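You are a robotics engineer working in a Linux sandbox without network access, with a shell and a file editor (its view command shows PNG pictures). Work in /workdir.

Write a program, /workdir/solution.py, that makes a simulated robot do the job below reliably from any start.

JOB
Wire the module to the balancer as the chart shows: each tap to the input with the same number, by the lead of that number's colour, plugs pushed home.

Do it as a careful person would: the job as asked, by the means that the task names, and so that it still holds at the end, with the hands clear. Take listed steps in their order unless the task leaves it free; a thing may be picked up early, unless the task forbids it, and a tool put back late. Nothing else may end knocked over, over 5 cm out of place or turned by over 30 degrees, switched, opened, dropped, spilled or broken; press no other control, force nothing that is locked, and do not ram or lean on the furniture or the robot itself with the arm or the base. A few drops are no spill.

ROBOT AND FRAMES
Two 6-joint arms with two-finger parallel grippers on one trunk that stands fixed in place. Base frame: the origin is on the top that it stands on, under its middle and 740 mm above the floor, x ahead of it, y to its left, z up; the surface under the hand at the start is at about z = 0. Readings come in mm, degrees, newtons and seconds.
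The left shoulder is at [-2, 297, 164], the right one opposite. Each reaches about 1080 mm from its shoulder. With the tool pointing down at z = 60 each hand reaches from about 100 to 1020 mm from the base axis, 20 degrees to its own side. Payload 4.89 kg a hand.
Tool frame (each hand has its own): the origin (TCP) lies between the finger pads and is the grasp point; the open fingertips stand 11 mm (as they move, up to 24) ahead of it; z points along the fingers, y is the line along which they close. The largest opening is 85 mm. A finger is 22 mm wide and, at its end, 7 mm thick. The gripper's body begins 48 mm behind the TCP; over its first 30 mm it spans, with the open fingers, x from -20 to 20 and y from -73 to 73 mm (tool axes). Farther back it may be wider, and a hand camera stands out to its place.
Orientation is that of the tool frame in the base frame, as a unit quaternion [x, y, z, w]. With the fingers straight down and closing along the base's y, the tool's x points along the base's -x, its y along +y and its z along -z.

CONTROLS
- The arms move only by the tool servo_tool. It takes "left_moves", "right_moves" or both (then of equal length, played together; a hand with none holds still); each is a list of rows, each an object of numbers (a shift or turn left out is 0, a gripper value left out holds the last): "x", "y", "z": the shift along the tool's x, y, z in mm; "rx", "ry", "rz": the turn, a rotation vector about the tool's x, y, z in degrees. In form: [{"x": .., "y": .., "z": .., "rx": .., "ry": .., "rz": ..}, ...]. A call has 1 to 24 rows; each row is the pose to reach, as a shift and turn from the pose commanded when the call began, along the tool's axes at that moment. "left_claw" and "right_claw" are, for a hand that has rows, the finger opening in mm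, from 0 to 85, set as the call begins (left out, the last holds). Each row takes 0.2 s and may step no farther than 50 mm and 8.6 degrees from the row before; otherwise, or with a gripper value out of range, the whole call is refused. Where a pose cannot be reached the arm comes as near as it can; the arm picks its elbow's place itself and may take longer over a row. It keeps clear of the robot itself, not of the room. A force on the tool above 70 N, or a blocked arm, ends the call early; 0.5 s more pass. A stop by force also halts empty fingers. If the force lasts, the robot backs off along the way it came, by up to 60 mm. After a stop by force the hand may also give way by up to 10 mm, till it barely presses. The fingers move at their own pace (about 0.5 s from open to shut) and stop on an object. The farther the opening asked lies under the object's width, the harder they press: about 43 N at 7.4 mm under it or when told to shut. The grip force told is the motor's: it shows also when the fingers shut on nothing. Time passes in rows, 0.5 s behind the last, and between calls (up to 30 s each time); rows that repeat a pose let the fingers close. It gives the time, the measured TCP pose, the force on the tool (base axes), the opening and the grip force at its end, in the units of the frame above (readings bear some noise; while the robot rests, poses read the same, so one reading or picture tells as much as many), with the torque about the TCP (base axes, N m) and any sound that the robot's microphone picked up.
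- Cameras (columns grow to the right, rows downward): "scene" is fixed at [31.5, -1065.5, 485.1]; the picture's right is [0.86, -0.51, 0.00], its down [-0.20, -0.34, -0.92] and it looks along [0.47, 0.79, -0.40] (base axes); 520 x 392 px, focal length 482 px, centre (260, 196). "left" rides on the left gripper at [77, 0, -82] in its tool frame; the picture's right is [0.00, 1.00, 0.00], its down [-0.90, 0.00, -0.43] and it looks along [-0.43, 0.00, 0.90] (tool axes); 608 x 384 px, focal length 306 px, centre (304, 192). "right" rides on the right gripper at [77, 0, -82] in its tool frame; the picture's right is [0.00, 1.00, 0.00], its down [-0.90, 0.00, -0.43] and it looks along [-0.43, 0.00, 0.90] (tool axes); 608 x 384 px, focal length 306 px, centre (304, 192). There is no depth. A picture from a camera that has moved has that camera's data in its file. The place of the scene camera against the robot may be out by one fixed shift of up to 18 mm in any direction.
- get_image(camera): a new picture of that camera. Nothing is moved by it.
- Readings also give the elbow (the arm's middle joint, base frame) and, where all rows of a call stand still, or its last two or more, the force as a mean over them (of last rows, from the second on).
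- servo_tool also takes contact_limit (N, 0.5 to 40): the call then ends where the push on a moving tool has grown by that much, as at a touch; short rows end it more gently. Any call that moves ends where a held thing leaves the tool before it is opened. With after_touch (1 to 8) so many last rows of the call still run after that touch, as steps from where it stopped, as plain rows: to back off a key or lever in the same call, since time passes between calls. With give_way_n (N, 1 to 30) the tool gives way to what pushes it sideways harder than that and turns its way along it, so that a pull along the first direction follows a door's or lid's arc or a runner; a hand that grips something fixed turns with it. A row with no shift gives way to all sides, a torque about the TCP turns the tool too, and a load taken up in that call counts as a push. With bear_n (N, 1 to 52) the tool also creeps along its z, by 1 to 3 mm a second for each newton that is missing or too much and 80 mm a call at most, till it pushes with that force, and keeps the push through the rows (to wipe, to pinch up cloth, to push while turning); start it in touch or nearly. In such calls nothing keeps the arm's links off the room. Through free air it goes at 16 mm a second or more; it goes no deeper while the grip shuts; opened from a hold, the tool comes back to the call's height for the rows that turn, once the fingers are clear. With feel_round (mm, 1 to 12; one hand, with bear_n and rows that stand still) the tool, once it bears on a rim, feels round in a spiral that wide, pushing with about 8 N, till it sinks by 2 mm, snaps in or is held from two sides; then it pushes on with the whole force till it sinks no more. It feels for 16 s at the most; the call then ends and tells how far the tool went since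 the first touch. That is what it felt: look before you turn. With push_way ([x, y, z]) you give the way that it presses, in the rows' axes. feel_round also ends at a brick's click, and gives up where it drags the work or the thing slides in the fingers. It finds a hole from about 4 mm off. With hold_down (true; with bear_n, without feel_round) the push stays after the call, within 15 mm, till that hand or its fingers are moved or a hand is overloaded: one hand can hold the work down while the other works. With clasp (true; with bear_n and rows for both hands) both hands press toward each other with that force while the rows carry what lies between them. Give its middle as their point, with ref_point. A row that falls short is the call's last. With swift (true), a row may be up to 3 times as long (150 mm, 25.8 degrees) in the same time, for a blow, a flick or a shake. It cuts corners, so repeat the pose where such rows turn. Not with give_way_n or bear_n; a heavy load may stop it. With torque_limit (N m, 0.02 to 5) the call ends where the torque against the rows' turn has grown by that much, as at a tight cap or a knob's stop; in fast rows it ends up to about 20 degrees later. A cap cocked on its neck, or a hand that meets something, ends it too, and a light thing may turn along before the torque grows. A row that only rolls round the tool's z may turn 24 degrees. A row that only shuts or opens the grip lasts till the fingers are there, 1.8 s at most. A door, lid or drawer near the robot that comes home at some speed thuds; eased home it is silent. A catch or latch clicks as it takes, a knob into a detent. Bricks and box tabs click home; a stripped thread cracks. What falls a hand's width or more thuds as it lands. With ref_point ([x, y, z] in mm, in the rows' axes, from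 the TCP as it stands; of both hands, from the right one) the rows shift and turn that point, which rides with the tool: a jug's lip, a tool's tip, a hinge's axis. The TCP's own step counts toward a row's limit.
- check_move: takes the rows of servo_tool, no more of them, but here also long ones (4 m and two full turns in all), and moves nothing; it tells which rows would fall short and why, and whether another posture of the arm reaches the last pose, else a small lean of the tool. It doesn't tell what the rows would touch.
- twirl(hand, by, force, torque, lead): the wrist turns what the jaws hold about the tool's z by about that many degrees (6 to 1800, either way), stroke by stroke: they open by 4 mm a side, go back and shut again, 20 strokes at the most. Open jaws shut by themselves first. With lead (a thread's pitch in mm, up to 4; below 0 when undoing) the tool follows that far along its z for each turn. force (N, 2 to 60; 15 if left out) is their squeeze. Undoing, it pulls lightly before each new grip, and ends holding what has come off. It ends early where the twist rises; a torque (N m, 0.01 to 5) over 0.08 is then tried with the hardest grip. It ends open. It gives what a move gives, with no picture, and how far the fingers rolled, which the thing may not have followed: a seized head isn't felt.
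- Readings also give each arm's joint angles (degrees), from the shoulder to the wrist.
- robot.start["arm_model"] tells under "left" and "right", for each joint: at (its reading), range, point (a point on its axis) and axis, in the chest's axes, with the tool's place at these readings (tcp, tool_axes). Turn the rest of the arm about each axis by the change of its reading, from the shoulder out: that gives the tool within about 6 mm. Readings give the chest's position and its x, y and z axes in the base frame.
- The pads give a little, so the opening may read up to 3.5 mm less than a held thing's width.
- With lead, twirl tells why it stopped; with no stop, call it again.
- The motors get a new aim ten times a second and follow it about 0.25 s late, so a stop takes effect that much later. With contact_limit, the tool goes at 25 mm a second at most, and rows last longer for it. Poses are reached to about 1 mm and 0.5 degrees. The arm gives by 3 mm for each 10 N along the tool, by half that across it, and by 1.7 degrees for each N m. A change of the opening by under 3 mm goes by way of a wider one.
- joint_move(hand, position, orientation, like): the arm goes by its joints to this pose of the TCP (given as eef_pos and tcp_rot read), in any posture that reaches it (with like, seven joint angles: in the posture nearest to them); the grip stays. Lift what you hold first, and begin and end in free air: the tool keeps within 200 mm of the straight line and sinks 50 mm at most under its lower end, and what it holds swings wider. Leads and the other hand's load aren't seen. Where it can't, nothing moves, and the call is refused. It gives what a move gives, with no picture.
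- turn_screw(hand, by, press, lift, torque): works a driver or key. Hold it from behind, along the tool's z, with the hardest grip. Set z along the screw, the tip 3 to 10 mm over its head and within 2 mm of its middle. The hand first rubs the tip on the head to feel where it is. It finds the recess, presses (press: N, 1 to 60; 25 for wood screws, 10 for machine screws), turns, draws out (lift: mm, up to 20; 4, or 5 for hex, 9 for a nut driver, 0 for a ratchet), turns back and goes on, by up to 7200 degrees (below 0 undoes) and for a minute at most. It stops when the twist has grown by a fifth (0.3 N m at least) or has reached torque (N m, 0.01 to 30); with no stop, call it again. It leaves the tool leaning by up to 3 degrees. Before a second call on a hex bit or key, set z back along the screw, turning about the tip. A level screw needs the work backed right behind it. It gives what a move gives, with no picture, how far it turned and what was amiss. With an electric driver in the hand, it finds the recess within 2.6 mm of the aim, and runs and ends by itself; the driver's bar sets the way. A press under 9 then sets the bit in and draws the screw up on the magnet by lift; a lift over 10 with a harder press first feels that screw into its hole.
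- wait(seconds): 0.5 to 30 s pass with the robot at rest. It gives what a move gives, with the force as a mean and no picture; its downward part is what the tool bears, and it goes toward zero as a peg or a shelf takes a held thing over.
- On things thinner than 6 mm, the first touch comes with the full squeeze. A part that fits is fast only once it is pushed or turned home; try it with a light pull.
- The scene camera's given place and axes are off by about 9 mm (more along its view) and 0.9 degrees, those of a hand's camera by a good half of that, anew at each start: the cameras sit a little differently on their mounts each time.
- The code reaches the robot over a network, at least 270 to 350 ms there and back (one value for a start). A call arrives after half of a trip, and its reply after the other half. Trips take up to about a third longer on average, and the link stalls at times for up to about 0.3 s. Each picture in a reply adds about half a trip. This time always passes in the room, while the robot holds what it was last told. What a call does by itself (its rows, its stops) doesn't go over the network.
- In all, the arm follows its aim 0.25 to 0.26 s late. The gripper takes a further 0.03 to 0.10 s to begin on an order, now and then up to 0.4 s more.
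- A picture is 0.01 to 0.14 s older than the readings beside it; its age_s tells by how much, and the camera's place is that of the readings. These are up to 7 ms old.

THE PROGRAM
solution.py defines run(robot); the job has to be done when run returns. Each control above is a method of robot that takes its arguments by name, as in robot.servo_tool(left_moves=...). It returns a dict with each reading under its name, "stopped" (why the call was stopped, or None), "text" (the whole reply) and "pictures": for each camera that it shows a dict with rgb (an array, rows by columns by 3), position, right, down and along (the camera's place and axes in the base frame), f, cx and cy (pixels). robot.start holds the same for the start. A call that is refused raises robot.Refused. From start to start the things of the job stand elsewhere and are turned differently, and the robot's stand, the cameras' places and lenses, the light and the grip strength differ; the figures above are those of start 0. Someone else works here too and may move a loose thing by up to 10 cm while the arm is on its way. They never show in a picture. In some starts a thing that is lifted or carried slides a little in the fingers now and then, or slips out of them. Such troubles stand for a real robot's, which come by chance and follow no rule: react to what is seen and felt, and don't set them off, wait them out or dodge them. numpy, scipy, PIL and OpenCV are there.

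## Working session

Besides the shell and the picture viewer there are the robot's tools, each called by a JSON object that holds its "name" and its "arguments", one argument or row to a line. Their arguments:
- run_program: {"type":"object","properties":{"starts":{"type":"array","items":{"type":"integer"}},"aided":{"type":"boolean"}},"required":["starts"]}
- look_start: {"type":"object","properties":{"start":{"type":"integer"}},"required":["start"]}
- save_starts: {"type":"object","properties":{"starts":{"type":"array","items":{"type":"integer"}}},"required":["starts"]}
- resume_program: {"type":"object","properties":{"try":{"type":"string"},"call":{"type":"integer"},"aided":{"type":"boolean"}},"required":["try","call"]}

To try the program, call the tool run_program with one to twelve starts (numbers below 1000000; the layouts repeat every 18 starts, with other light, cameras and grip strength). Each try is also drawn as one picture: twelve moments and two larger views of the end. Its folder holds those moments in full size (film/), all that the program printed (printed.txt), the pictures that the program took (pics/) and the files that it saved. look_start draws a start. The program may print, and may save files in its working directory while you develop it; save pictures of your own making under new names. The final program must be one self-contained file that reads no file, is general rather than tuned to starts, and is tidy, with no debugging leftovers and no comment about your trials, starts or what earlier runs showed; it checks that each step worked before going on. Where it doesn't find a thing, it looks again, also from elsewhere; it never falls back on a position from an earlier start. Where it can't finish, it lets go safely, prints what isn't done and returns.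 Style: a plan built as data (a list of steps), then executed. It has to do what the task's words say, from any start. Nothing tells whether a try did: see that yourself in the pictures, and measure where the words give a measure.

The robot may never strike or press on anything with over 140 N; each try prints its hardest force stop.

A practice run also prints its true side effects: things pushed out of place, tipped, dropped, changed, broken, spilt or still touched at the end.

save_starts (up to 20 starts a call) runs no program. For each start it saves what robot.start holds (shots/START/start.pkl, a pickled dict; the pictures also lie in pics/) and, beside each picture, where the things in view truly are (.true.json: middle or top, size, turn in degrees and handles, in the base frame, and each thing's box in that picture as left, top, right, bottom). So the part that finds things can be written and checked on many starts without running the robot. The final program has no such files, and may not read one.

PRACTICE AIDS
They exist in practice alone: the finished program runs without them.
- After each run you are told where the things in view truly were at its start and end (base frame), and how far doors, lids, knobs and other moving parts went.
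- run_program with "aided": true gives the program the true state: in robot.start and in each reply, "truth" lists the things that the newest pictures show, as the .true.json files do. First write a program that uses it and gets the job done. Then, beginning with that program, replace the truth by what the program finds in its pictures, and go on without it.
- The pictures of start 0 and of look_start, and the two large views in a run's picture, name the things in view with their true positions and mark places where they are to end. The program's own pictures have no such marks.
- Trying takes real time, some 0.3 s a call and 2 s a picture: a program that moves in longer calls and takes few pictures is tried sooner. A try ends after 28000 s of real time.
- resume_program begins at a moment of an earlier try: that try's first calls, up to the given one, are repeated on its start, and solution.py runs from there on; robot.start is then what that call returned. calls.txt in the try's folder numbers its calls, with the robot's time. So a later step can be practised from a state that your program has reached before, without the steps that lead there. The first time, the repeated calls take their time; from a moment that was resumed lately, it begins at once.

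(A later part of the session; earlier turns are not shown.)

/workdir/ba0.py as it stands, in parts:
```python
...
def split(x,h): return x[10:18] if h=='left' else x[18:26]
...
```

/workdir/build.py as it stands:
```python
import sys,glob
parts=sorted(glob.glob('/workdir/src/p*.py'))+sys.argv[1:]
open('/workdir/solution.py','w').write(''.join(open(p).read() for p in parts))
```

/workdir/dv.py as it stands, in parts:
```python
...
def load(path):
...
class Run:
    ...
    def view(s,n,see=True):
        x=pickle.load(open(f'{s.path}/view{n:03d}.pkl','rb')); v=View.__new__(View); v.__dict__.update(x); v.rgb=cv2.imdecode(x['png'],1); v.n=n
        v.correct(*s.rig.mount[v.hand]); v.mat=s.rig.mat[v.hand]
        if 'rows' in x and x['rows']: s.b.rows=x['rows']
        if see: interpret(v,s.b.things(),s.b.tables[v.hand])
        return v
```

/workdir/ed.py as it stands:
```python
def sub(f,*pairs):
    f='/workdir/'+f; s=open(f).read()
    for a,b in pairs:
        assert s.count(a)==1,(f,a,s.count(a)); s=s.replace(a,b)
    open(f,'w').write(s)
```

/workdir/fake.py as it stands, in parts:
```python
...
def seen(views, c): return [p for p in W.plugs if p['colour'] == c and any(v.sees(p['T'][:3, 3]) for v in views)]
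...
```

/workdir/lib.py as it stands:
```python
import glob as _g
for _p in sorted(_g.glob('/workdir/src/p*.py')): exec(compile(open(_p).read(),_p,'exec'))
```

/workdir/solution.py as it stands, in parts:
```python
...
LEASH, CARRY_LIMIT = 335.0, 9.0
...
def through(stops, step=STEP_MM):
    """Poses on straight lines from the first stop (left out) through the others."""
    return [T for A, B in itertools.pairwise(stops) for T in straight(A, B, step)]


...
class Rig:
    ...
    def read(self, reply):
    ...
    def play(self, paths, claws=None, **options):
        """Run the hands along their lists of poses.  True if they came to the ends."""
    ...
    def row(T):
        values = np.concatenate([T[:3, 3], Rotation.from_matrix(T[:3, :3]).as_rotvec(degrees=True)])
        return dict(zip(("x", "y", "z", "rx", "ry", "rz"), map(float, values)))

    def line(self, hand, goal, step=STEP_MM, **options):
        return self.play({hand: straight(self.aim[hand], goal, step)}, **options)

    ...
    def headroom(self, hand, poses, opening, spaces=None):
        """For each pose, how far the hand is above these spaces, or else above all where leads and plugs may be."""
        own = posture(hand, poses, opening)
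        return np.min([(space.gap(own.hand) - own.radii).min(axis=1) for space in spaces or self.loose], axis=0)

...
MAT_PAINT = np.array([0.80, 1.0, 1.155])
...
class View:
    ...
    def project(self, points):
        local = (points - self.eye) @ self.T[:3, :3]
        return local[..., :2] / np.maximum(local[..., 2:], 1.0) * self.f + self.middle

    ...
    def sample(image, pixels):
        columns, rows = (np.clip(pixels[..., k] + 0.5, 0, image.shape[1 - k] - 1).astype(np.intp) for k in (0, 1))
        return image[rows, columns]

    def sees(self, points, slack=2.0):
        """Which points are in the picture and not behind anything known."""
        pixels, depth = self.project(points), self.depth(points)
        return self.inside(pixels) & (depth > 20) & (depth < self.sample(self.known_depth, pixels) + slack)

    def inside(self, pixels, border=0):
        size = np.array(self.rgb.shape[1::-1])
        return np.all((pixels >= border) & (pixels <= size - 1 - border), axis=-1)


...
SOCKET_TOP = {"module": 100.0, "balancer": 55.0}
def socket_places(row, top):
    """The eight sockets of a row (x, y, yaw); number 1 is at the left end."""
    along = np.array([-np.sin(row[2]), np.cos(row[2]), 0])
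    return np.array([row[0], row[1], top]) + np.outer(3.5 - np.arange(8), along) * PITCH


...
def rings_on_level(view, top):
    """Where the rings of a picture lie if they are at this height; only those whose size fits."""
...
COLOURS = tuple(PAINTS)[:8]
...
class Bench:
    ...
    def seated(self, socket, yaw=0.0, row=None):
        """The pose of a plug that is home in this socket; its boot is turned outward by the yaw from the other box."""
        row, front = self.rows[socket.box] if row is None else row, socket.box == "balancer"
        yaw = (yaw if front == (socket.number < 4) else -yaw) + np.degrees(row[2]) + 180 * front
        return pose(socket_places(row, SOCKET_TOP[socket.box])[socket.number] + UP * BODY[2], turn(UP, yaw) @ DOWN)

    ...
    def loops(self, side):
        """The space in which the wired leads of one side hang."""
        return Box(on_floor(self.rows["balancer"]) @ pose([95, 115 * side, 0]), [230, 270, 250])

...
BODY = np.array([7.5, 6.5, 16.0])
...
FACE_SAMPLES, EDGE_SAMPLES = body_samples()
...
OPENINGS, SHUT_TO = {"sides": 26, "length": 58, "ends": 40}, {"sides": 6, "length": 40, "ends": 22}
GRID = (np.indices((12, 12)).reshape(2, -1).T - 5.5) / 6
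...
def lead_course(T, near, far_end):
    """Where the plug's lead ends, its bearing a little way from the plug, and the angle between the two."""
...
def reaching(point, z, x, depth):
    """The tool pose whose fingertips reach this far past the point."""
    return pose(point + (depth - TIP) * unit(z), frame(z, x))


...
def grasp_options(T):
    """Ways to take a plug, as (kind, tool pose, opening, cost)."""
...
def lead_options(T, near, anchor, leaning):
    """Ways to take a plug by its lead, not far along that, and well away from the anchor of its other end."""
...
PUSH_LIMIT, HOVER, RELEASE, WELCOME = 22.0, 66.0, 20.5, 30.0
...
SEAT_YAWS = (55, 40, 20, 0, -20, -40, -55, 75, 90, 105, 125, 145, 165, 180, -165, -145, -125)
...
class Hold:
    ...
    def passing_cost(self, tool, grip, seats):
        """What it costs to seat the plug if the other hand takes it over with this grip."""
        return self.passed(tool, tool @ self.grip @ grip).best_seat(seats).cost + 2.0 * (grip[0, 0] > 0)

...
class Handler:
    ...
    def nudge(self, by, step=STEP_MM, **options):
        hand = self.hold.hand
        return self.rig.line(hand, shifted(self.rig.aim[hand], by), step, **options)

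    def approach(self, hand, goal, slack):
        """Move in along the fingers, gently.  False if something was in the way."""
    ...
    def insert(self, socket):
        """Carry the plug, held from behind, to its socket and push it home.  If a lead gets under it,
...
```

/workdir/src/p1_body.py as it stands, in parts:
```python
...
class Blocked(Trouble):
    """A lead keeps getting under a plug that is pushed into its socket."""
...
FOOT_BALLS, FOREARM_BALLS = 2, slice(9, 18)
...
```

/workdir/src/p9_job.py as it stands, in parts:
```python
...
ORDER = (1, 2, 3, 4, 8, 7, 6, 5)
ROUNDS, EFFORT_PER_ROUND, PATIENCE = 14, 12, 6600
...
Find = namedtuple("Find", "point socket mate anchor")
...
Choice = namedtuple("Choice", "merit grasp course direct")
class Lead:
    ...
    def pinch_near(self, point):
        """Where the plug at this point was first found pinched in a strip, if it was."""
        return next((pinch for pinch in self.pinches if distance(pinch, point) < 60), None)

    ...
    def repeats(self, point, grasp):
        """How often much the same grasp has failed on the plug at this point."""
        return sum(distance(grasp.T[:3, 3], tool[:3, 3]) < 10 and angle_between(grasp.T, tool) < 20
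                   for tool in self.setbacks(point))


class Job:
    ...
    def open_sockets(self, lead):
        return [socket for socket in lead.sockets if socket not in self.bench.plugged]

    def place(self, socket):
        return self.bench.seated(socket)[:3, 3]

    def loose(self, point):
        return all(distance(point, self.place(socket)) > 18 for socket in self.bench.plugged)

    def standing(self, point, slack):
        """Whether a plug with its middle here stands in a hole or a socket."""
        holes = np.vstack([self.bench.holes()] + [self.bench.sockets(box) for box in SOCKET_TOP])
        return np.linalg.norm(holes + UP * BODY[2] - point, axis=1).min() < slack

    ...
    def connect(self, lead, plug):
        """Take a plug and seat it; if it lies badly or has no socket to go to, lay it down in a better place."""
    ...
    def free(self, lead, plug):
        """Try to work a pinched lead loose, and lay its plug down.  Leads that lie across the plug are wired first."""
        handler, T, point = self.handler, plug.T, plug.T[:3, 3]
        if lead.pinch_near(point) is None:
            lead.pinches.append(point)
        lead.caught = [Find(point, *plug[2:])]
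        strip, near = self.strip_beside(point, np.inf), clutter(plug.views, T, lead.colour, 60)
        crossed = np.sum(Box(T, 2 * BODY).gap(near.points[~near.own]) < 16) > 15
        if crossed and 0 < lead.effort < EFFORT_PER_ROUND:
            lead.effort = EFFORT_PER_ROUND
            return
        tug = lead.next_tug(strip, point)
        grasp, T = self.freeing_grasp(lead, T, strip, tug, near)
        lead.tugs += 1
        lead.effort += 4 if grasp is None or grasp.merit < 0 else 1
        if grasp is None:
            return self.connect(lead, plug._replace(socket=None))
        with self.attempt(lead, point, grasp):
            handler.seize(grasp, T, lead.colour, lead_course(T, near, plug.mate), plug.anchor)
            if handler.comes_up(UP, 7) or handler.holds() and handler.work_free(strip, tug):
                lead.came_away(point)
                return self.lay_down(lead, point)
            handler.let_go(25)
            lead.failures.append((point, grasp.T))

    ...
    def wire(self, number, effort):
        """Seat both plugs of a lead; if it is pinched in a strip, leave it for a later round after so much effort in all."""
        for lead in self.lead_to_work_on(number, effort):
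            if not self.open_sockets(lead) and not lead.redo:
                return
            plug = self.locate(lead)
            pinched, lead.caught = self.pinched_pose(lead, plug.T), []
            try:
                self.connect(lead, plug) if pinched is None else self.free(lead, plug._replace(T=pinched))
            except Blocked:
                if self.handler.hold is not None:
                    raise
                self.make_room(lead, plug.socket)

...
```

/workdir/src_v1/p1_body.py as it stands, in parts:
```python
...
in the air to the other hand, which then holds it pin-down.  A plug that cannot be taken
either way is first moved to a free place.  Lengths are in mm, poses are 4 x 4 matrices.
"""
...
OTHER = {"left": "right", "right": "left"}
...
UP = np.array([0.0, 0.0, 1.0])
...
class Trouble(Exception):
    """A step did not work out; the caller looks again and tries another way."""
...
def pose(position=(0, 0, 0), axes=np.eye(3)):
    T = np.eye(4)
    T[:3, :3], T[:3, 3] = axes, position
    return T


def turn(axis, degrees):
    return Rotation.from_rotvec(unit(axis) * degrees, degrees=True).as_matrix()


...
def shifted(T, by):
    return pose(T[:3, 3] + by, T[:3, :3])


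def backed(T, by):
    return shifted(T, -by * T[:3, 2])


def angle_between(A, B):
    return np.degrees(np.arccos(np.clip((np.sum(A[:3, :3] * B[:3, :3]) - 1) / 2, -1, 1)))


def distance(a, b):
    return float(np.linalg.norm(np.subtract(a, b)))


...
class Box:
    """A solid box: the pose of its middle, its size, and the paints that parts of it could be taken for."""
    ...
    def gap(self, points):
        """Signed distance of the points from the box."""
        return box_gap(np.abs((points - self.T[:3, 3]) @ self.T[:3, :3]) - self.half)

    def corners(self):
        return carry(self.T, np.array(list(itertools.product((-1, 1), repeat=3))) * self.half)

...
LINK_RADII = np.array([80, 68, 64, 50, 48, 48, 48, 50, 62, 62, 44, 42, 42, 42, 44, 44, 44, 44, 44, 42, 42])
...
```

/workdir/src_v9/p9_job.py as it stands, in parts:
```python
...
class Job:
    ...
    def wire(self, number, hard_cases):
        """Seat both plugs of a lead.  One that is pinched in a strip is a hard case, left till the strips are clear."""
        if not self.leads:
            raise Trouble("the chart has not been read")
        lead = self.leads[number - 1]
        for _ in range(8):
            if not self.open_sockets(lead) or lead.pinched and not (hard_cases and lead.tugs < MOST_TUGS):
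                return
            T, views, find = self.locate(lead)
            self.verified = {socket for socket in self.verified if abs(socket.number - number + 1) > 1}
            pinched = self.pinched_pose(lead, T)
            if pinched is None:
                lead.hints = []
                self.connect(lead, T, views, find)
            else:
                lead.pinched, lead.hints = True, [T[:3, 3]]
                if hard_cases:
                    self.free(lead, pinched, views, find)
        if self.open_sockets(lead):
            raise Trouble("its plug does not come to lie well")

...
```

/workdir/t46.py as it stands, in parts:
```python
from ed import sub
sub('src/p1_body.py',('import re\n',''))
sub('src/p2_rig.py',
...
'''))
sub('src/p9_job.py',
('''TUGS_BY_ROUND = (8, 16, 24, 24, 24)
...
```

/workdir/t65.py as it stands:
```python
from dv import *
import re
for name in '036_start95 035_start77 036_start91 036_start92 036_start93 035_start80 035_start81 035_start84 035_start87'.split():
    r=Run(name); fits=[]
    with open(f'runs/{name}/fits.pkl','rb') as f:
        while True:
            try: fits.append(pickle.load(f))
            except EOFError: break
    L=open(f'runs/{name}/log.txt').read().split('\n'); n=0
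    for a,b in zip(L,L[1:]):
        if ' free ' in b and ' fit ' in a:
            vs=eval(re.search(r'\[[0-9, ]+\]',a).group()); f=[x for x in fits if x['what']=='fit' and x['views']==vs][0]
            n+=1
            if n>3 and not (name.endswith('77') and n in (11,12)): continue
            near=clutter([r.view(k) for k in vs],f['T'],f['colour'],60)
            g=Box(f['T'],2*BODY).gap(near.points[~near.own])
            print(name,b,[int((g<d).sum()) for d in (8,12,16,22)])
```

```bash
cd /workdir && grep -n -A22 "^def find_row" solution.py | grep -n pixels; awk 'length>120 {print FILENAME ":" FNR ":" $0}' src/p*.py | sed 's/^src\/p\(.\)_[a-z]*.py/\1/'
```

```text
6:709-        pixels, places = rings_on_level(view, top)
2:133:                off = max(distance(at[:3, 3], goal[:3, 3]) - 0.5 * np.linalg.norm(self.force[hand]), 3 * angle_between(at, goal))
2:184:        above = [(space.gap(own.links[:, FOREARM_BALLS]) - LINK_RADII[FOREARM_BALLS]).min(axis=1) for space in self.wiring]
2:205:            good = self.gap(hand, poses, opening, np.minimum(0.1 * away.min(axis=1) - 2, 8), other) >= cramped * (away[:, 0] < 200)
2:207:            good &= self.headroom(hand, poses, opening) > np.minimum((end_headroom + 1.5 * aside - 12).min(axis=1), load.clearance - 6)
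2:249:            arrived = self.play({hand: through([start] + part) if careful else part}, {hand: claw} if early else None, **manner)
2:266:        merit = np.minimum(room, 60) + np.minimum(poses[:, 2, 3] - here[2, 3], 0) + self.random.uniform(0, 6, len(poses))
2:270:        """Take an empty hand that a lead has caught back to where it started, a little aside, and out along its fingers."""
2:273:        clear = self.gap(hand, through([start] + detour, 20), self.opening[hand], 2, self.standing(OTHER[hand])).min() > 0
3:85:        if not 14 <= len(contour) <= 190 or not view.inside(np.array([[left, top], [left + width, top + height]]), 5).all():
3:143:    """Fit the camera mounts, the arms' shifts and both rows to the rings seen.  Gives them and the share of rings that fit."""
4:20:        blend = cover * (np.multiply(paint, shade) + gloss) + (1 - cover) * MAT_PAINT * random.normal(0.95, 0.15, (count, 1))
4:42:    share = np.exp(-0.5 * ((light - 1) / evenness) ** 2) / (2.5 * evenness) + np.clip(4 * light - 1.5, 0, 1) * (light < 1)
5:39:            plugs = [Box(self.seated(socket, plug.yaw), [18, 17, 32], (plug.colour,)) for socket, plug in self.plugged.items()]
5:144:        return least_squares(lambda new: np.append((socket_places(new, SOCKET_TOP[box])[apart.argmin(axis=1)[near]] - places[near]),
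5:198:        covered = [view.sample(cv2.blur(view.shares[..., others].sum(axis=2, dtype=np.uint8), (3, 3)), view.project(grid)) > 150
5:201:        room = np.min([solid.gap(grid) * (1 if solid.corners()[:, 2].max() < 30 else 0.55) for solid in self.rig.solids], axis=0)
5:283:            showing = [view for view, own in zip(views, maps) if view.sees(back) and view.sample(own, view.project(back)) > -0.2]
6:12:LOOK_ALIKE_TURNS = [pose(axes=turn([1, 0, 0], flip) @ turn(UP, roll)) for flip in (0, 180) for roll in (0, 90, 180, 270)]
6:25:            edges += [(*np.insert(np.array(signs, float), axis, 0.85 * t) * (BODY - 0.45), axis, length) for t in cells[axis]]
6:48:        gold = np.clip(((red + green) / 2 - blue - 0.05) / 0.5, 0, 1) * np.exp(-np.maximum(np.abs(red - green - 0.15) - 0.15, 0) * 6)
6:50:        self.regions = {blur: [cv2.GaussianBlur(region, (0, 0), blur * self.SCALE * k) for region, k in zip(regions, (1, 0.55))]
6:89:                                 zip((own, gold, own, self.edges), np.split(pixels, [n, n + 6, n + 12], axis=1))], axis=1)
6:166:        shares += (seen * FACE_SAMPLES[:, 4] * np.abs(toward)[axes]) @ view.sample(view.shares, pixels)[:, :len(COLOURS)]
6:186:    grips = np.array([pose(pinched + [x, 0, z], turn([0, 1, 0], pitch)) @ pose(-pinched) @ grip @ pose(axes=turn(UP, roll))
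6:187:                      for pitch in range(-48, 49, 8) for roll in rolls for x, z in ((0, 0), (-4, 0), (4, 0), (0, 4), (0, 9))])
7:10:FACES = {kind: [np.insert(GRID, axis, side, axis=1) * BODY for side in (-1, 1)] for kind, axis in (("sides", 1), ("ends", 2))}
7:25:        cells = np.vstack([some[view.sample(painted, view.project(corner + 2 * some)) | ~view.sees(corner + 2 * some, 0)]
7:76:    return [reaching(np.array([0, 0, depth - 11 * abs(np.sin(np.radians(pitch))) - BODY[2]]), turn([0, 1, 0], pitch) @ UP,
7:102:                    options.append(("pin", tool, opening, 6 + 0.04 * abs(pitch) + 0.5 * (along - 30.5) - 0.8 * hold.mean()
7:127:                        options.append(("lead", tool, opening, 12.5 + 0.05 * along - 0.22 * (depth - by) - 0.1 * (opening - 13)))
7:147:                options.append((kind, tool, OPENINGS[kind], 90 * (1 - closing @ square) - 25 * min(*cover, 0.75) + 5 * (kind != "sides")))
7:152:    """Ways to take a plug whose boot points into a strip: by its narrow sides, by its whole length, or by its body's ends.
8:14:    """Ways to swing a plug whose lead is pinched in the strip round the end of its boot, till it is in line with the tug.
8:30:    """The pose of a pinched plug once it is swung round the end of its boot till that points squarely into the strip."""
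8:67:        """Of these yaws and tool poses, the one with the lead little wound and the boot turned away from empty sockets."""
8:69:        costs = np.minimum(np.abs(yaws - SEAT_YAWS[0]), 90) / 18 + 2 * (yaws < -10) + np.maximum(np.abs(windings) - 100, 0) / 12
8:103:        """Close the fingers; on a plug's back lightly first, to feel for a lead in between.  True if the width is right."""
8:141:        if not any(self.approach(hand, shifted(grasp.T, by * T[:3, 2]), slack) for by in (0, 2.5)[:1 + (grasp.kind == "pin")]):
8:155:        risen = self.nudge(32 * (-pin if pin[2] < -0.9 and self.hold.kind == "top" else UP), 8, contact_limit=PUSH_LIMIT)
8:226:        order = np.argsort(np.linalg.norm(dragged - [x + 95, y + side * 280, 0], axis=1) + 2 * np.maximum(LEASH + 70 - spans, 0))
8:232:        """Of these ways to swing a plug, the first that the hand can follow with this grip: its cost and the hand's poses."""
8:313:                room = np.min([gaps] + [rig.gap(taker, poses @ backed(grip, by), WELCOME, 15, giving) for by in (0, 75)], axis=0)
8:314:                options = [(costs[n] - 8 * min(room[n], 12) + 40 * hold.passing_cost(tools[n], grip, seats), poses[n], grip)
8:379:        """Measure the grip, with the hand's own camera and from the side.  Gives the row of sockets as seen, or None."""
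8:461:        raise Blocked("a lead keeps the plug from going home") if len(blocked) > 2 else Trouble("the plug does not go in")
9:7:# Each tug on a pinched lead: its lean out of the strip, the plug's twist, and whether the plug is first swung into line.
9:8:TUGS = ((0, 0, True), (-2, 0, True), (-2, 0, False), (0, 0, True), (-2, 0, True), (0, 90, True), (1, 0, True), (-1, 0, True))
9:82:        for side, eyes in ((lead.side, [(70, 260, 0), (260, 260, 8)]), (lead.side, [(90, 60, 0), (250, 60, 5), (-20, 100, -12)]),
9:83:                           (lead.side, [(-10, 330, -15), (130, 470, 0), (300, 420, 15)]), (-lead.side, [(70, 260, 0), (260, 260, 8)])):
9:100:            return [Find(point, sockets[0], anchor, anchor) for point in points if distance(point, anchor) < LEASH + 70][:4]
9:127:                holes = np.vstack([bench.holes()] + [self.place(socket) - UP * BODY[2] for socket in self.open_sockets(lead)])
9:167:        anchor = next((self.place(other) for other in lead.sockets if other != socket and other in self.bench.plugged), None)
9:187:        wanted = plug.socket is not None and (plug.anchor is None or distance(plug.anchor, self.place(plug.socket) + UP * 70) < LEASH)
9:191:            course, options = lead_course(T, near, plug.mate), grasp_options(T) + lead_options(T, near, plug.anchor, leaning)
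9:204:                option = Choice(grasp.merit - cost - 5 * lead.repeats(T[:3, 3], grasp), grasp, course, seating is not None)
9:235:        drawn = [socket for socket in lead.sockets if socket in self.bench.plugged and distance(self.place(socket), point) < 10]
9:244:        towing = lead.stuck is not None and distance(lead.stuck, point) > 40 and len(self.open_sockets(lead) + drawn) == 2
9:285:        """The plug's pose with its boot in a strip, if it seems to point there or the plug has not come away; or None."""
9:346:        return lead.sockets[0].number + 1 not in ORDER[::4] and self.bench.loops(lead.side).gap(point) < -8 and not self.standing(point, 8)
9:372:        """Seat both plugs of a lead; if it is pinched in a strip, leave it for a later round after so much effort in all."""
9:386:        """Leads get under a plug at this socket: have its own drawn straight, and take the plugs beside it out for now."""
```

```bash
cd /workdir && cp -r src src_v14pre && p(){ sed -n "$2p" src/p$1_*.py; echo --; }; p 3 83,87; p 3 143,144; p 4 19,21; p 4 41,43; p 5 38,41; p 5 139,146; p 5 197,202; p 5 282,285; p 6 24,26; p 6 47,52; p 6 87,90; p 6 165,167; p 6 185,188; grep -n -B1 -A4 "pixels, places = rings_on_level(view, top)" src/p3_view.py; sed -n 152,154p src/p7_grasp.py
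```

```text
    for contour in cv2.findContours(mask, cv2.RETR_EXTERNAL, cv2.CHAIN_APPROX_NONE)[0]:
        left, top, width, height = cv2.boundingRect(contour)
        if not 14 <= len(contour) <= 190 or not view.inside(np.array([[left, top], [left + width, top + height]]), 5).all():
            continue
        _, (short, long), _ = cv2.fitEllipse(contour)
--
    """Fit the camera mounts, the arms' shifts and both rows to the rings seen.  Gives them and the share of rings that fit."""
    values = np.concatenate([np.zeros(15)] + [rows[name] for name in SOCKET_TOP])
--
        cover = np.minimum(random.uniform(0.5, 2.5, (count, 1)), 1)
        blend = cover * (np.multiply(paint, shade) + gloss) + (1 - cover) * MAT_PAINT * random.normal(0.95, 0.15, (count, 1))
        rgb = blend * mat / MAT_PAINT * random.normal(1, 0.025, (count, 3))
--
    light = along / local
    share = np.exp(-0.5 * ((light - 1) / evenness) ** 2) / (2.5 * evenness) + np.clip(4 * light - 1.5, 0, 1) * (light < 1)
    return (1 + off / 8) ** -5 / (2 * np.pi * spread ** 2) * share / local
--
        if self.tables:
            plugs = [Box(self.seated(socket, plug.yaw), [18, 17, 32], (plug.colour,)) for socket, plug in self.plugged.items()]
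            interpret(view, self.things() + plugs, self.tables[hand])
        return view
--
        row, places = self.rows[box], rings_on_level(view, SOCKET_TOP[box])[1]
        apart = np.linalg.norm(places[:, None] - self.sockets(box), axis=2)
        near = apart.min(axis=1) < 7
        if not near.any():
            return None
        return least_squares(lambda new: np.append((socket_places(new, SOCKET_TOP[box])[apart.argmin(axis=1)[near]] - places[near]),
                                                   20 * (new[2] - row[2])), row, loss="soft_l1", f_scale=0.4).x

--
        seen = np.array([view.sees(grid) for view in views])
        covered = [view.sample(cv2.blur(view.shares[..., others].sum(axis=2, dtype=np.uint8), (3, 3)), view.project(grid)) > 150
                   for view in views]
        bare = seen.any(axis=0) & ~(seen & covered).any(axis=0)
        room = np.min([solid.gap(grid) * (1 if solid.corners()[:, 2].max() < 30 else 0.55) for solid in self.rig.solids], axis=0)
        merit = np.minimum(4 * ndimage.distance_transform_edt(bare), 45) + np.minimum(1.5 * room, 80)
--
            back = point + UP * BODY[2]
            showing = [view for view, own in zip(views, maps) if view.sees(back) and view.sample(own, view.project(back)) > -0.2]
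            if showing:
                poses = np.array([pose(point, turn(UP, yaw) @ DOWN) for yaw in range(0, 360, 20)])
--
            length = 1.7 * BODY[axis] / len(cells[axis]) * (0.5 if signs == (1, 1) else 1)
            edges += [(*np.insert(np.array(signs, float), axis, 0.85 * t) * (BODY - 0.45), axis, length) for t in cells[axis]]
    return np.array(faces), np.array(edges)
--
        red, green, blue = np.log(cut(view.rgb * (MAT_PAINT / view.mat), tuple(MAT_PAINT)) + 0.04).transpose(2, 0, 1)
        gold = np.clip(((red + green) / 2 - blue - 0.05) / 0.5, 0, 1) * np.exp(-np.maximum(np.abs(red - green - 0.15) - 0.15, 0) * 6)
        regions = [cut(evidence(view, colour)), gold]
        self.regions = {blur: [cv2.GaussianBlur(region, (0, 0), blur * self.SCALE * k) for region, k in zip(regions, (1, 0.55))]
                        for blur in (2.4, 1.1)}
        light = cv2.GaussianBlur(cut(np.log(view.rgb + 20.0), (4.5,) * 3), (0, 0), 0.6 * self.SCALE)
--
        own, gold = self.regions[blur]
        values = np.concatenate([cv2.remap(image, np.ascontiguousarray(part), None, cv2.INTER_LINEAR) for image, part in
                                 zip((own, gold, own, self.edges), np.split(pixels, [n, n + 6, n + 12], axis=1))], axis=1)
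        along = unit(slant[:, 2]).astype(np.float32)[:, None] * self.SCALE
--
        seen = view.inside(pixels) & (view.depth(points) < view.sample(view.known_depth, pixels) + 3)
        shares += (seen * FACE_SAMPLES[:, 4] * np.abs(toward)[axes]) @ view.sample(view.shares, pixels)[:, :len(COLOURS)]
    return COLOURS[shares.argmax()]
--
    rolls = range(-165, 181, 15) if kind == "pin" else [0]
    grips = np.array([pose(pinched + [x, 0, z], turn([0, 1, 0], pitch)) @ pose(-pinched) @ grip @ pose(axes=turn(UP, roll))
                      for pitch in range(-48, 49, 8) for roll in rolls for x, z in ((0, 0), (-4, 0), (4, 0), (0, 4), (0, 9))])
    shape = (1, 1, 1, 3, 3, 6) if kind == "pin" else (1, 0.4, 1, 1, 4, 1)
--
118-    for view in views:
119:        pixels, places = rings_on_level(view, top)
120-        beside = view.project(places + [0, PITCH / 2, 0])
121-        keep = view.inside(beside)
122-        colour = (view.sample(view.rgb, beside[keep]) + 1.0) / view.mat
123-        teal = colour[:, 0] / colour[:, 1] < 1.12
    """Ways to take a plug whose boot points into a strip: by its narrow sides, by its whole length, or by its body's ends.

    If it lies some way off from this pose, then only by its sides, for that grip turns it into place."""
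```

```bash
cd /workdir && cat > /tmp/t.txt <<'EOF'
@2:133
                sag = 0.5 * np.linalg.norm(self.force[hand])
                off = max(distance(at[:3, 3], goal[:3, 3]) - sag, 3 * angle_between(at, goal))
@2:184
        forearm, radii = own.links[:, FOREARM_BALLS], LINK_RADII[FOREARM_BALLS]
        above = [(space.gap(forearm) - radii).min(axis=1) for space in self.wiring]
@2:205
            margins = np.minimum(0.1 * away.min(axis=1) - 2, 8)
            good = self.gap(hand, poses, opening, margins, other) >= cramped * (away[:, 0] < 200)
@2:207
            lowest = np.minimum((end_headroom + 1.5 * aside - 12).min(axis=1), load.clearance - 6)
            good &= self.headroom(hand, poses, opening) > lowest
@2:249
            rows = through([start] + part) if careful else part
            arrived = self.play({hand: rows}, {hand: claw} if early else None, **manner)
@2:266
        sinking = np.maximum(here[2, 3] - poses[:, 2, 3], 0)
        merit = np.minimum(room, 60) - sinking + self.random.uniform(0, 6, len(poses))
@2:270
        """Take an empty hand that a lead has caught back to its start, a little aside, and out along its fingers."""
@2:273
        other = self.standing(OTHER[hand])
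        clear = self.gap(hand, through([start] + detour, 20), self.opening[hand], 2, other).min() > 0
@3:85
        whole = view.inside(np.array([[left, top], [left + width, top + height]]), 5).all()
        if not whole or not 14 <= len(contour) <= 190:
@3:119
        places = rings_on_level(view, top)[1]
@3:143
    """Fit the camera mounts, the arms' shifts and both rows to the rings seen.  Also gives the share that fits."""
@4:20
        ground = (1 - cover) * MAT_PAINT * random.normal(0.95, 0.15, (count, 1))
        blend = cover * (np.multiply(paint, shade) + gloss) + ground
@4:42
    shaded = np.clip(4 * light - 1.5, 0, 1) * (light < 1)
    share = np.exp(-0.5 * ((light - 1) / evenness) ** 2) / (2.5 * evenness) + shaded
@5:39
            plugs = [Box(self.seated(socket, plug.yaw), [18, 17, 32], (plug.colour,))
                     for socket, plug in self.plugged.items()]
@5:144-145

        def misfit(new):
            offsets = socket_places(new, SOCKET_TOP[box])[apart.argmin(axis=1)[near]] - places[near]
            return np.append(offsets, 20 * (new[2] - row[2]))

        return least_squares(misfit, row, loss="soft_l1", f_scale=0.4).x
@5:198-199
        painted = [cv2.blur(view.shares[..., others].sum(axis=2, dtype=np.uint8), (3, 3)) for view in views]
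        covered = [view.sample(paint, view.project(grid)) > 150 for view, paint in zip(views, painted)]
@5:201
        room = np.min([solid.gap(grid) * (1 if solid.corners()[:, 2].max() < 30 else 0.55)
                       for solid in self.rig.solids], axis=0)
@5:283
            showing = [view for view, own in zip(views, maps)
                       if view.sees(back) and view.sample(own, view.project(back)) > -0.2]
@6:12
LOOK_ALIKE_TURNS = [pose(axes=turn([1, 0, 0], flip) @ turn(UP, roll))
                    for flip in (0, 180) for roll in (0, 90, 180, 270)]
@6:25
            edges += [(*np.insert(np.array(signs, float), axis, 0.85 * t) * (BODY - 0.45), axis, length)
                      for t in cells[axis]]
@6:48
        gold = np.clip(((red + green) / 2 - blue - 0.05) / 0.5, 0, 1)
        gold *= np.exp(-np.maximum(np.abs(red - green - 0.15) - 0.15, 0) * 6)
@6:50-51
        self.regions = {blur: [cv2.GaussianBlur(region, (0, 0), blur * self.SCALE * k)
                               for region, k in zip(regions, (1, 0.55))] for blur in (2.4, 1.1)}
@6:88-89
        parts = np.split(pixels, [n, n + 6, n + 12], axis=1)
        values = np.concatenate([cv2.remap(image, np.ascontiguousarray(part), None, cv2.INTER_LINEAR)
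                                 for image, part in zip((own, gold, own, self.edges), parts)], axis=1)
@6:166
        weights = seen * FACE_SAMPLES[:, 4] * np.abs(toward)[axes]
        shares += weights @ view.sample(view.shares, pixels)[:, :len(COLOURS)]
@6:186-187
    slides = ((0, 0), (-4, 0), (4, 0), (0, 4), (0, 9))
    grips = np.array([pose(pinched + [x, 0, z], turn([0, 1, 0], pitch)) @ pose(-pinched) @ grip
                      @ pose(axes=turn(UP, roll)) for pitch in range(-48, 49, 8) for roll in rolls for x, z in slides])
@7:10
FACES = {kind: [np.insert(GRID, axis, side, axis=1) * BODY for side in (-1, 1)]
         for kind, axis in (("sides", 1), ("ends", 2))}
@7:25-26
        batches = [(some, corner + 2 * some) for some in np.array_split(cells, len(cells) // 50000 + 1)]
        cells = np.vstack([some[view.sample(painted, view.project(points)) | ~view.sees(points, 0)]
                           for some, points in batches])
@7:76-77
    return [reaching(UP * (depth - 11 * abs(np.sin(np.radians(pitch))) - BODY[2]), turn([0, 1, 0], pitch) @ UP,
                     np.array([side, 0.0, 0.0]), 0) for side in (-1, 1) for pitch in pitches for depth in depths]
@7:102-103
                    cost = 6 + 0.04 * abs(pitch) + 0.5 * (along - 30.5) - 0.8 * hold.mean() + 0.25 * (17 - opening)
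                    options.append(("pin", tool, opening, cost))
@7:127
                        cost = 12.5 + 0.05 * along - 0.22 * (depth - by) - 0.1 * (opening - 13)
                        options.append(("lead", tool, opening, cost))
@7:147
                cost = 90 * (1 - closing @ square) - 25 * min(*cover, 0.75) + 5 * (kind != "sides")
                options.append((kind, tool, OPENINGS[kind], cost))
@7:152
    """Ways to take a plug whose boot points into a strip: by its narrow sides, its whole length, or its body's ends.
@8:14
    """Ways to swing a plug whose lead the strip pinches round the end of its boot, till it is in line with the tug.
@8:30
    """The pose of a pinched plug, swung round the end of its boot till that points squarely into the strip."""
@8:67
        """Of these yaws and tool poses, the one with the lead little wound and the boot turned from empty sockets."""
@8:69
        costs = np.minimum(np.abs(yaws - SEAT_YAWS[0]), 90) / 18 + 2 * (yaws < -10)
        costs += np.maximum(np.abs(windings) - 100, 0) / 12
@8:103
        """Close the fingers; on a plug's back lightly first, to feel for a lead.  True if the width is right."""
@8:141
        shifts = (0, 2.5) if grasp.kind == "pin" else (0,)
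        if not any(self.approach(hand, shifted(grasp.T, by * T[:3, 2]), slack) for by in shifts):
@8:155
        way = -pin if pin[2] < -0.9 and self.hold.kind == "top" else UP
        risen = self.nudge(32 * way, 8, contact_limit=PUSH_LIMIT)
@8:226
        slack = np.maximum(LEASH + 70 - spans, 0)
        order = np.argsort(np.linalg.norm(dragged - [x + 95, y + side * 280, 0], axis=1) + 2 * slack)
@8:232
        """The first of these ways to swing a plug that the hand can follow with this grip: its cost and the path."""
@8:313-315
                taking = [rig.gap(taker, poses @ backed(grip, by), WELCOME, 15, giving) for by in (0, 75)]
                room = np.min([gaps] + taking, axis=0)
                options = [(costs[n] - 8 * min(room[n], 12) + 40 * hold.passing_cost(tools[n], grip, seats),
                            poses[n], grip) for n in np.flatnonzero(room > 0)]
@8:379
        """Measure the grip, with the hand's own camera and from the side.  Gives the sockets' row as seen, or None."""
@8:461
        if len(blocked) > 2:
            raise Blocked("a lead keeps the plug from going home")
        raise Trouble("the plug does not go in")
@9:7-8
# Each tug on a pinched lead: its lean out of the strip, the plug's twist, and whether that is first swung into line.
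TUGS = ((0, 0, True), (-2, 0, True), (-2, 0, False), (0, 0, True),
        (-2, 0, True), (0, 90, True), (1, 0, True), (-1, 0, True))
# Each survey: on the lead's side (1) or the other (-1), and the camera's leans and places from the balancer.
SURVEYS = ((1, [(70, 260, 0), (260, 260, 8)]),
           (1, [(90, 60, 0), (250, 60, 5), (-20, 100, -12)]),
           (1, [(-10, 330, -15), (130, 470, 0), (300, 420, 15)]),
           (-1, [(70, 260, 0), (260, 260, 8)]))
@9:82-83
        for own, eyes in SURVEYS:
            side = own * lead.side
@9:100
            points = [point for point in points if distance(point, anchor) < LEASH + 70]
            return [Find(point, sockets[0], anchor, anchor) for point in points[:4]]
@9:127
                sockets = [self.place(socket) - UP * BODY[2] for socket in self.open_sockets(lead)]
                holes = np.vstack([bench.holes()] + sockets)
@9:167
        other = next(other for other in lead.sockets if other != socket)
        anchor = self.place(other) if other in self.bench.plugged else None
@9:187
        wanted = plug.socket is not None
        if wanted and plug.anchor is not None:
            wanted = distance(plug.anchor, self.place(plug.socket) + UP * 70) < LEASH
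@9:191
            course = lead_course(T, near, plug.mate)
            options = grasp_options(T) + lead_options(T, near, plug.anchor, leaning)
@9:204-205
                merit = grasp.merit - cost - 5 * lead.repeats(T[:3, 3], grasp)
                if merit > best.merit:
                    best = Choice(merit, grasp, course, seating is not None)
@9:235
        drawn = [socket for socket in lead.sockets
                 if socket in self.bench.plugged and distance(self.place(socket), point) < 10]
@9:244
        unplugged = len(self.open_sockets(lead) + drawn) == 2
        towing = unplugged and lead.stuck is not None and distance(lead.stuck, point) > 40
@9:285
        """The plug's pose with its boot in a strip, if it seems to point there or has not come away; or None."""
@9:346
        first = lead.sockets[0].number + 1 in ORDER[::4]
        return not first and self.bench.loops(lead.side).gap(point) < -8 and not self.standing(point, 8)
@9:372
        """Seat both plugs of a lead; if a strip still pinches it after so much effort, leave it for a later round."""
@9:386
        """Leads get under the plug at this socket: have its own drawn straight, and take out the plugs beside it."""
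EOF
cat > /tmp/ap.py <<'EOF'
import re,glob,collections
E=collections.defaultdict(list)
for m in re.finditer(r'^@(\d):(\d+)(?:-(\d+))?\n(.*?)(?=^@\d:|\Z)',open('/tmp/t.txt').read(),re.S|re.M):
    E[m[1]].append((int(m[2]),int(m[3] or m[2]),m[4]))
for k,es in E.items():
    f=glob.glob(f'/workdir/src/p{k}_*.py')[0]; L=open(f).read().splitlines(True)
    for a,b,t in sorted(es,reverse=True): L[a-1:b]=[t]
    open(f,'w').write(''.join(L))
EOF
python3 /tmp/ap.py && python3 - <<'EOF'
from ed import sub
sub('src/p9_job.py',
 ("                self.connect(lead, plug) if pinched is None else self.free(lead, plug._replace(T=pinched))\n",
  "                if pinched is None:\n                    self.connect(lead, plug)\n                else:\n                    self.free(lead, plug._replace(T=pinched))\n"),
 ("and the camera's leans and places from the balancer.", "and the camera's places from the balancer, with its leans."))
sub('src/p1_body.py', ("either way is first moved to a free place.  Lengths are in mm, poses are 4 x 4 matrices.",
 "either way is first moved to a free place, and a lead that is pinched in a holder strip is\nfirst worked loose.  Lengths are in mm, poses are 4 x 4 matrices."))
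EOF
python3 build.py && awk 'length>120' solution.py; python3 unused.py; diff -r src_v14pre src | grep '^<' | awk 'length<=122' | cut -c1-130
```

```text
< either way is first moved to a free place.  Lengths are in mm, poses are 4 x 4 matrices.
<         pixels, places = rings_on_level(view, top)
<                                                    20 * (new[2] - row[2])), row, loss="soft_l1", f_scale=0.4).x
<                    for view in views]
<                         for blur in (2.4, 1.1)}
<         values = np.concatenate([cv2.remap(image, np.ascontiguousarray(part), None, cv2.INTER_LINEAR) for image, part in
<                            for some in np.array_split(cells, len(cells) // 50000 + 1)])
<                                     + 0.25 * (17 - opening)))
<                            for n in np.flatnonzero(room > 0)]
<                 best = max(best, option, key=lambda option: option.merit)
<                 self.connect(lead, plug) if pinched is None else self.free(lead, plug._replace(T=pinched))
```

```bash
cd /workdir && (timeout 400 python3 fake.py 0 3 2>&1 | uniq -c | tail -8 | cut -c1-170) & cd /workdir && (timeout 400 python3 fake.py 9 5 2>&1 | uniq -c | tail -12 | cut -c1-170); wait; cd /workdir; timeout 100 python3 t65.py | head -3
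```

```text
      1 --- seed 0 [ 276. -199.]
      1 wire lead 3: the fingers shut to 0 mm
      1 All eight leads are wired.
      1 seed 0: ok 16 t 2069 pics 221 cpu 55 {'pin': 14, 'top': 4, 'lead': 2, 'body': 1, 'length': 1} {} {'travel': 13, 'park': 5, 'study': 12, 'choose': 12, 'connect': 3
      1 --- seed 3 [225.  50.]
      1 All eight leads are wired.
      1 seed 3: ok 16 t 1924 pics 193 cpu 46 {'pin': 13, 'length': 1, 'top': 5, 'body': 2} {} {'travel': 11, 'park': 6, 'study': 11, 'choose': 9, 'connect': 30, 'inspect'
      1 206 SHORT left [ 170. -325.   63.] -8.0 119.0 295.0 ['free']
      1 210 SHORT left [ 176. -326.   41.] -8.0 124.0 320.0 ['free']
      1 211 SHORT left [ 173. -326.   49.] -8.0 121.0 308.0 ['free']
      1 214 SHORT left [ 173. -329.   41.] -8.0 119.0 307.0 ['free']
      1 wire lead 7: its plug cannot be taken where it lies
      1 All eight leads are wired.
      1 seed 9: ok 16 t 2403 pics 244 cpu 57 {'pin': 14, 'ends': 1, 'top': 4, 'body': 3, 'lead': 3} {'SHORT': 4} {'travel': 13, 'park': 6, 'study': 13, 'choose': 13, 'con
      1 --- seed 5 [276.  -1.]
      1 wire lead 4: the fingers shut to 0 mm
      1 wire lead 7: the fingers shut to 0 mm
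      1 All eight leads are wired.
      1 seed 5: ok 16 t 2126 pics 226 cpu 56 {'pin': 15, 'body': 1, 'lead': 2, 'top': 5} {} {'travel': 16, 'park': 9, 'study': 16, 'choose': 13, 'connect': 37, 'meetings'
036_start95 219#109 free white tug 0 [0, 0, 26, 79]
036_start95 270#130 free white tug 1 [0, 0, 17, 47]
036_start95 322#153 free white tug 2 [31, 59, 94, 172]
```

```bash
cd /workdir && python3 - <<'EOF'
from ed import sub
sub('src/p9_job.py',
 ("        if lead.pinch_near(point) is None:\n            lead.pinches.append(point)\n", "        tried = lead.pinch_near(point) is not None\n        if not tried:\n            lead.pinches.append(point)\n"),
 ("if crossed and 0 < lead.effort < EFFORT_PER_ROUND:", "if tried and crossed and lead.effort < EFFORT_PER_ROUND:"))
EOF
python3 build.py && awk 'length>120' solution.py; python3 unused.py; timeout 300 python3 fake.py 9 2>&1 | uniq -c | tail -2 | cut -c1-120; cp -r src src_v14; cp solution.py solution_v14.py; grep -c -E "open\(|pickle|truth|imwrite" solution.py; tail -22 solution.py
```

```text
      1 All eight leads are wired.
      1 seed 9: ok 16 t 2403 pics 244 cpu 43 {'pin': 14, 'ends': 1, 'top': 4, 'body': 3, 'lead': 3} {'SHORT': 4} {'trave
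0
                        self.handler.give_up()


def plan(effort):
    """One round of the job.  The leads go in from the ends inward, so that none lies over an empty socket."""
    return ([Step("find the boxes", Job.find_boxes, (), 2), Step("read the chart", Job.read_chart, (), 2)]
            + [Step(f"clear lead {number}", Job.clear, (number, effort), 5) for number in ORDER]
            + [Step(f"wire lead {number}", Job.wire, (number, effort), 8) for number in ORDER]
            + [Step("press every plug home", Job.check, (), 2), Step("clear the hands", Job.retire, (), 3)])


def run(robot):
    job = Job(robot)
    for count in range(1, ROUNDS + 1):
        for step in plan(count * EFFORT_PER_ROUND):
            job.execute(step)
        if not job.undone():
            print("All eight leads are wired.")
            return
    for hand in job.rig.jammed():
        print(f"The fingers of the {hand} hand do not open.")
    print("Not done:", ", ".join(job.undone()))
```

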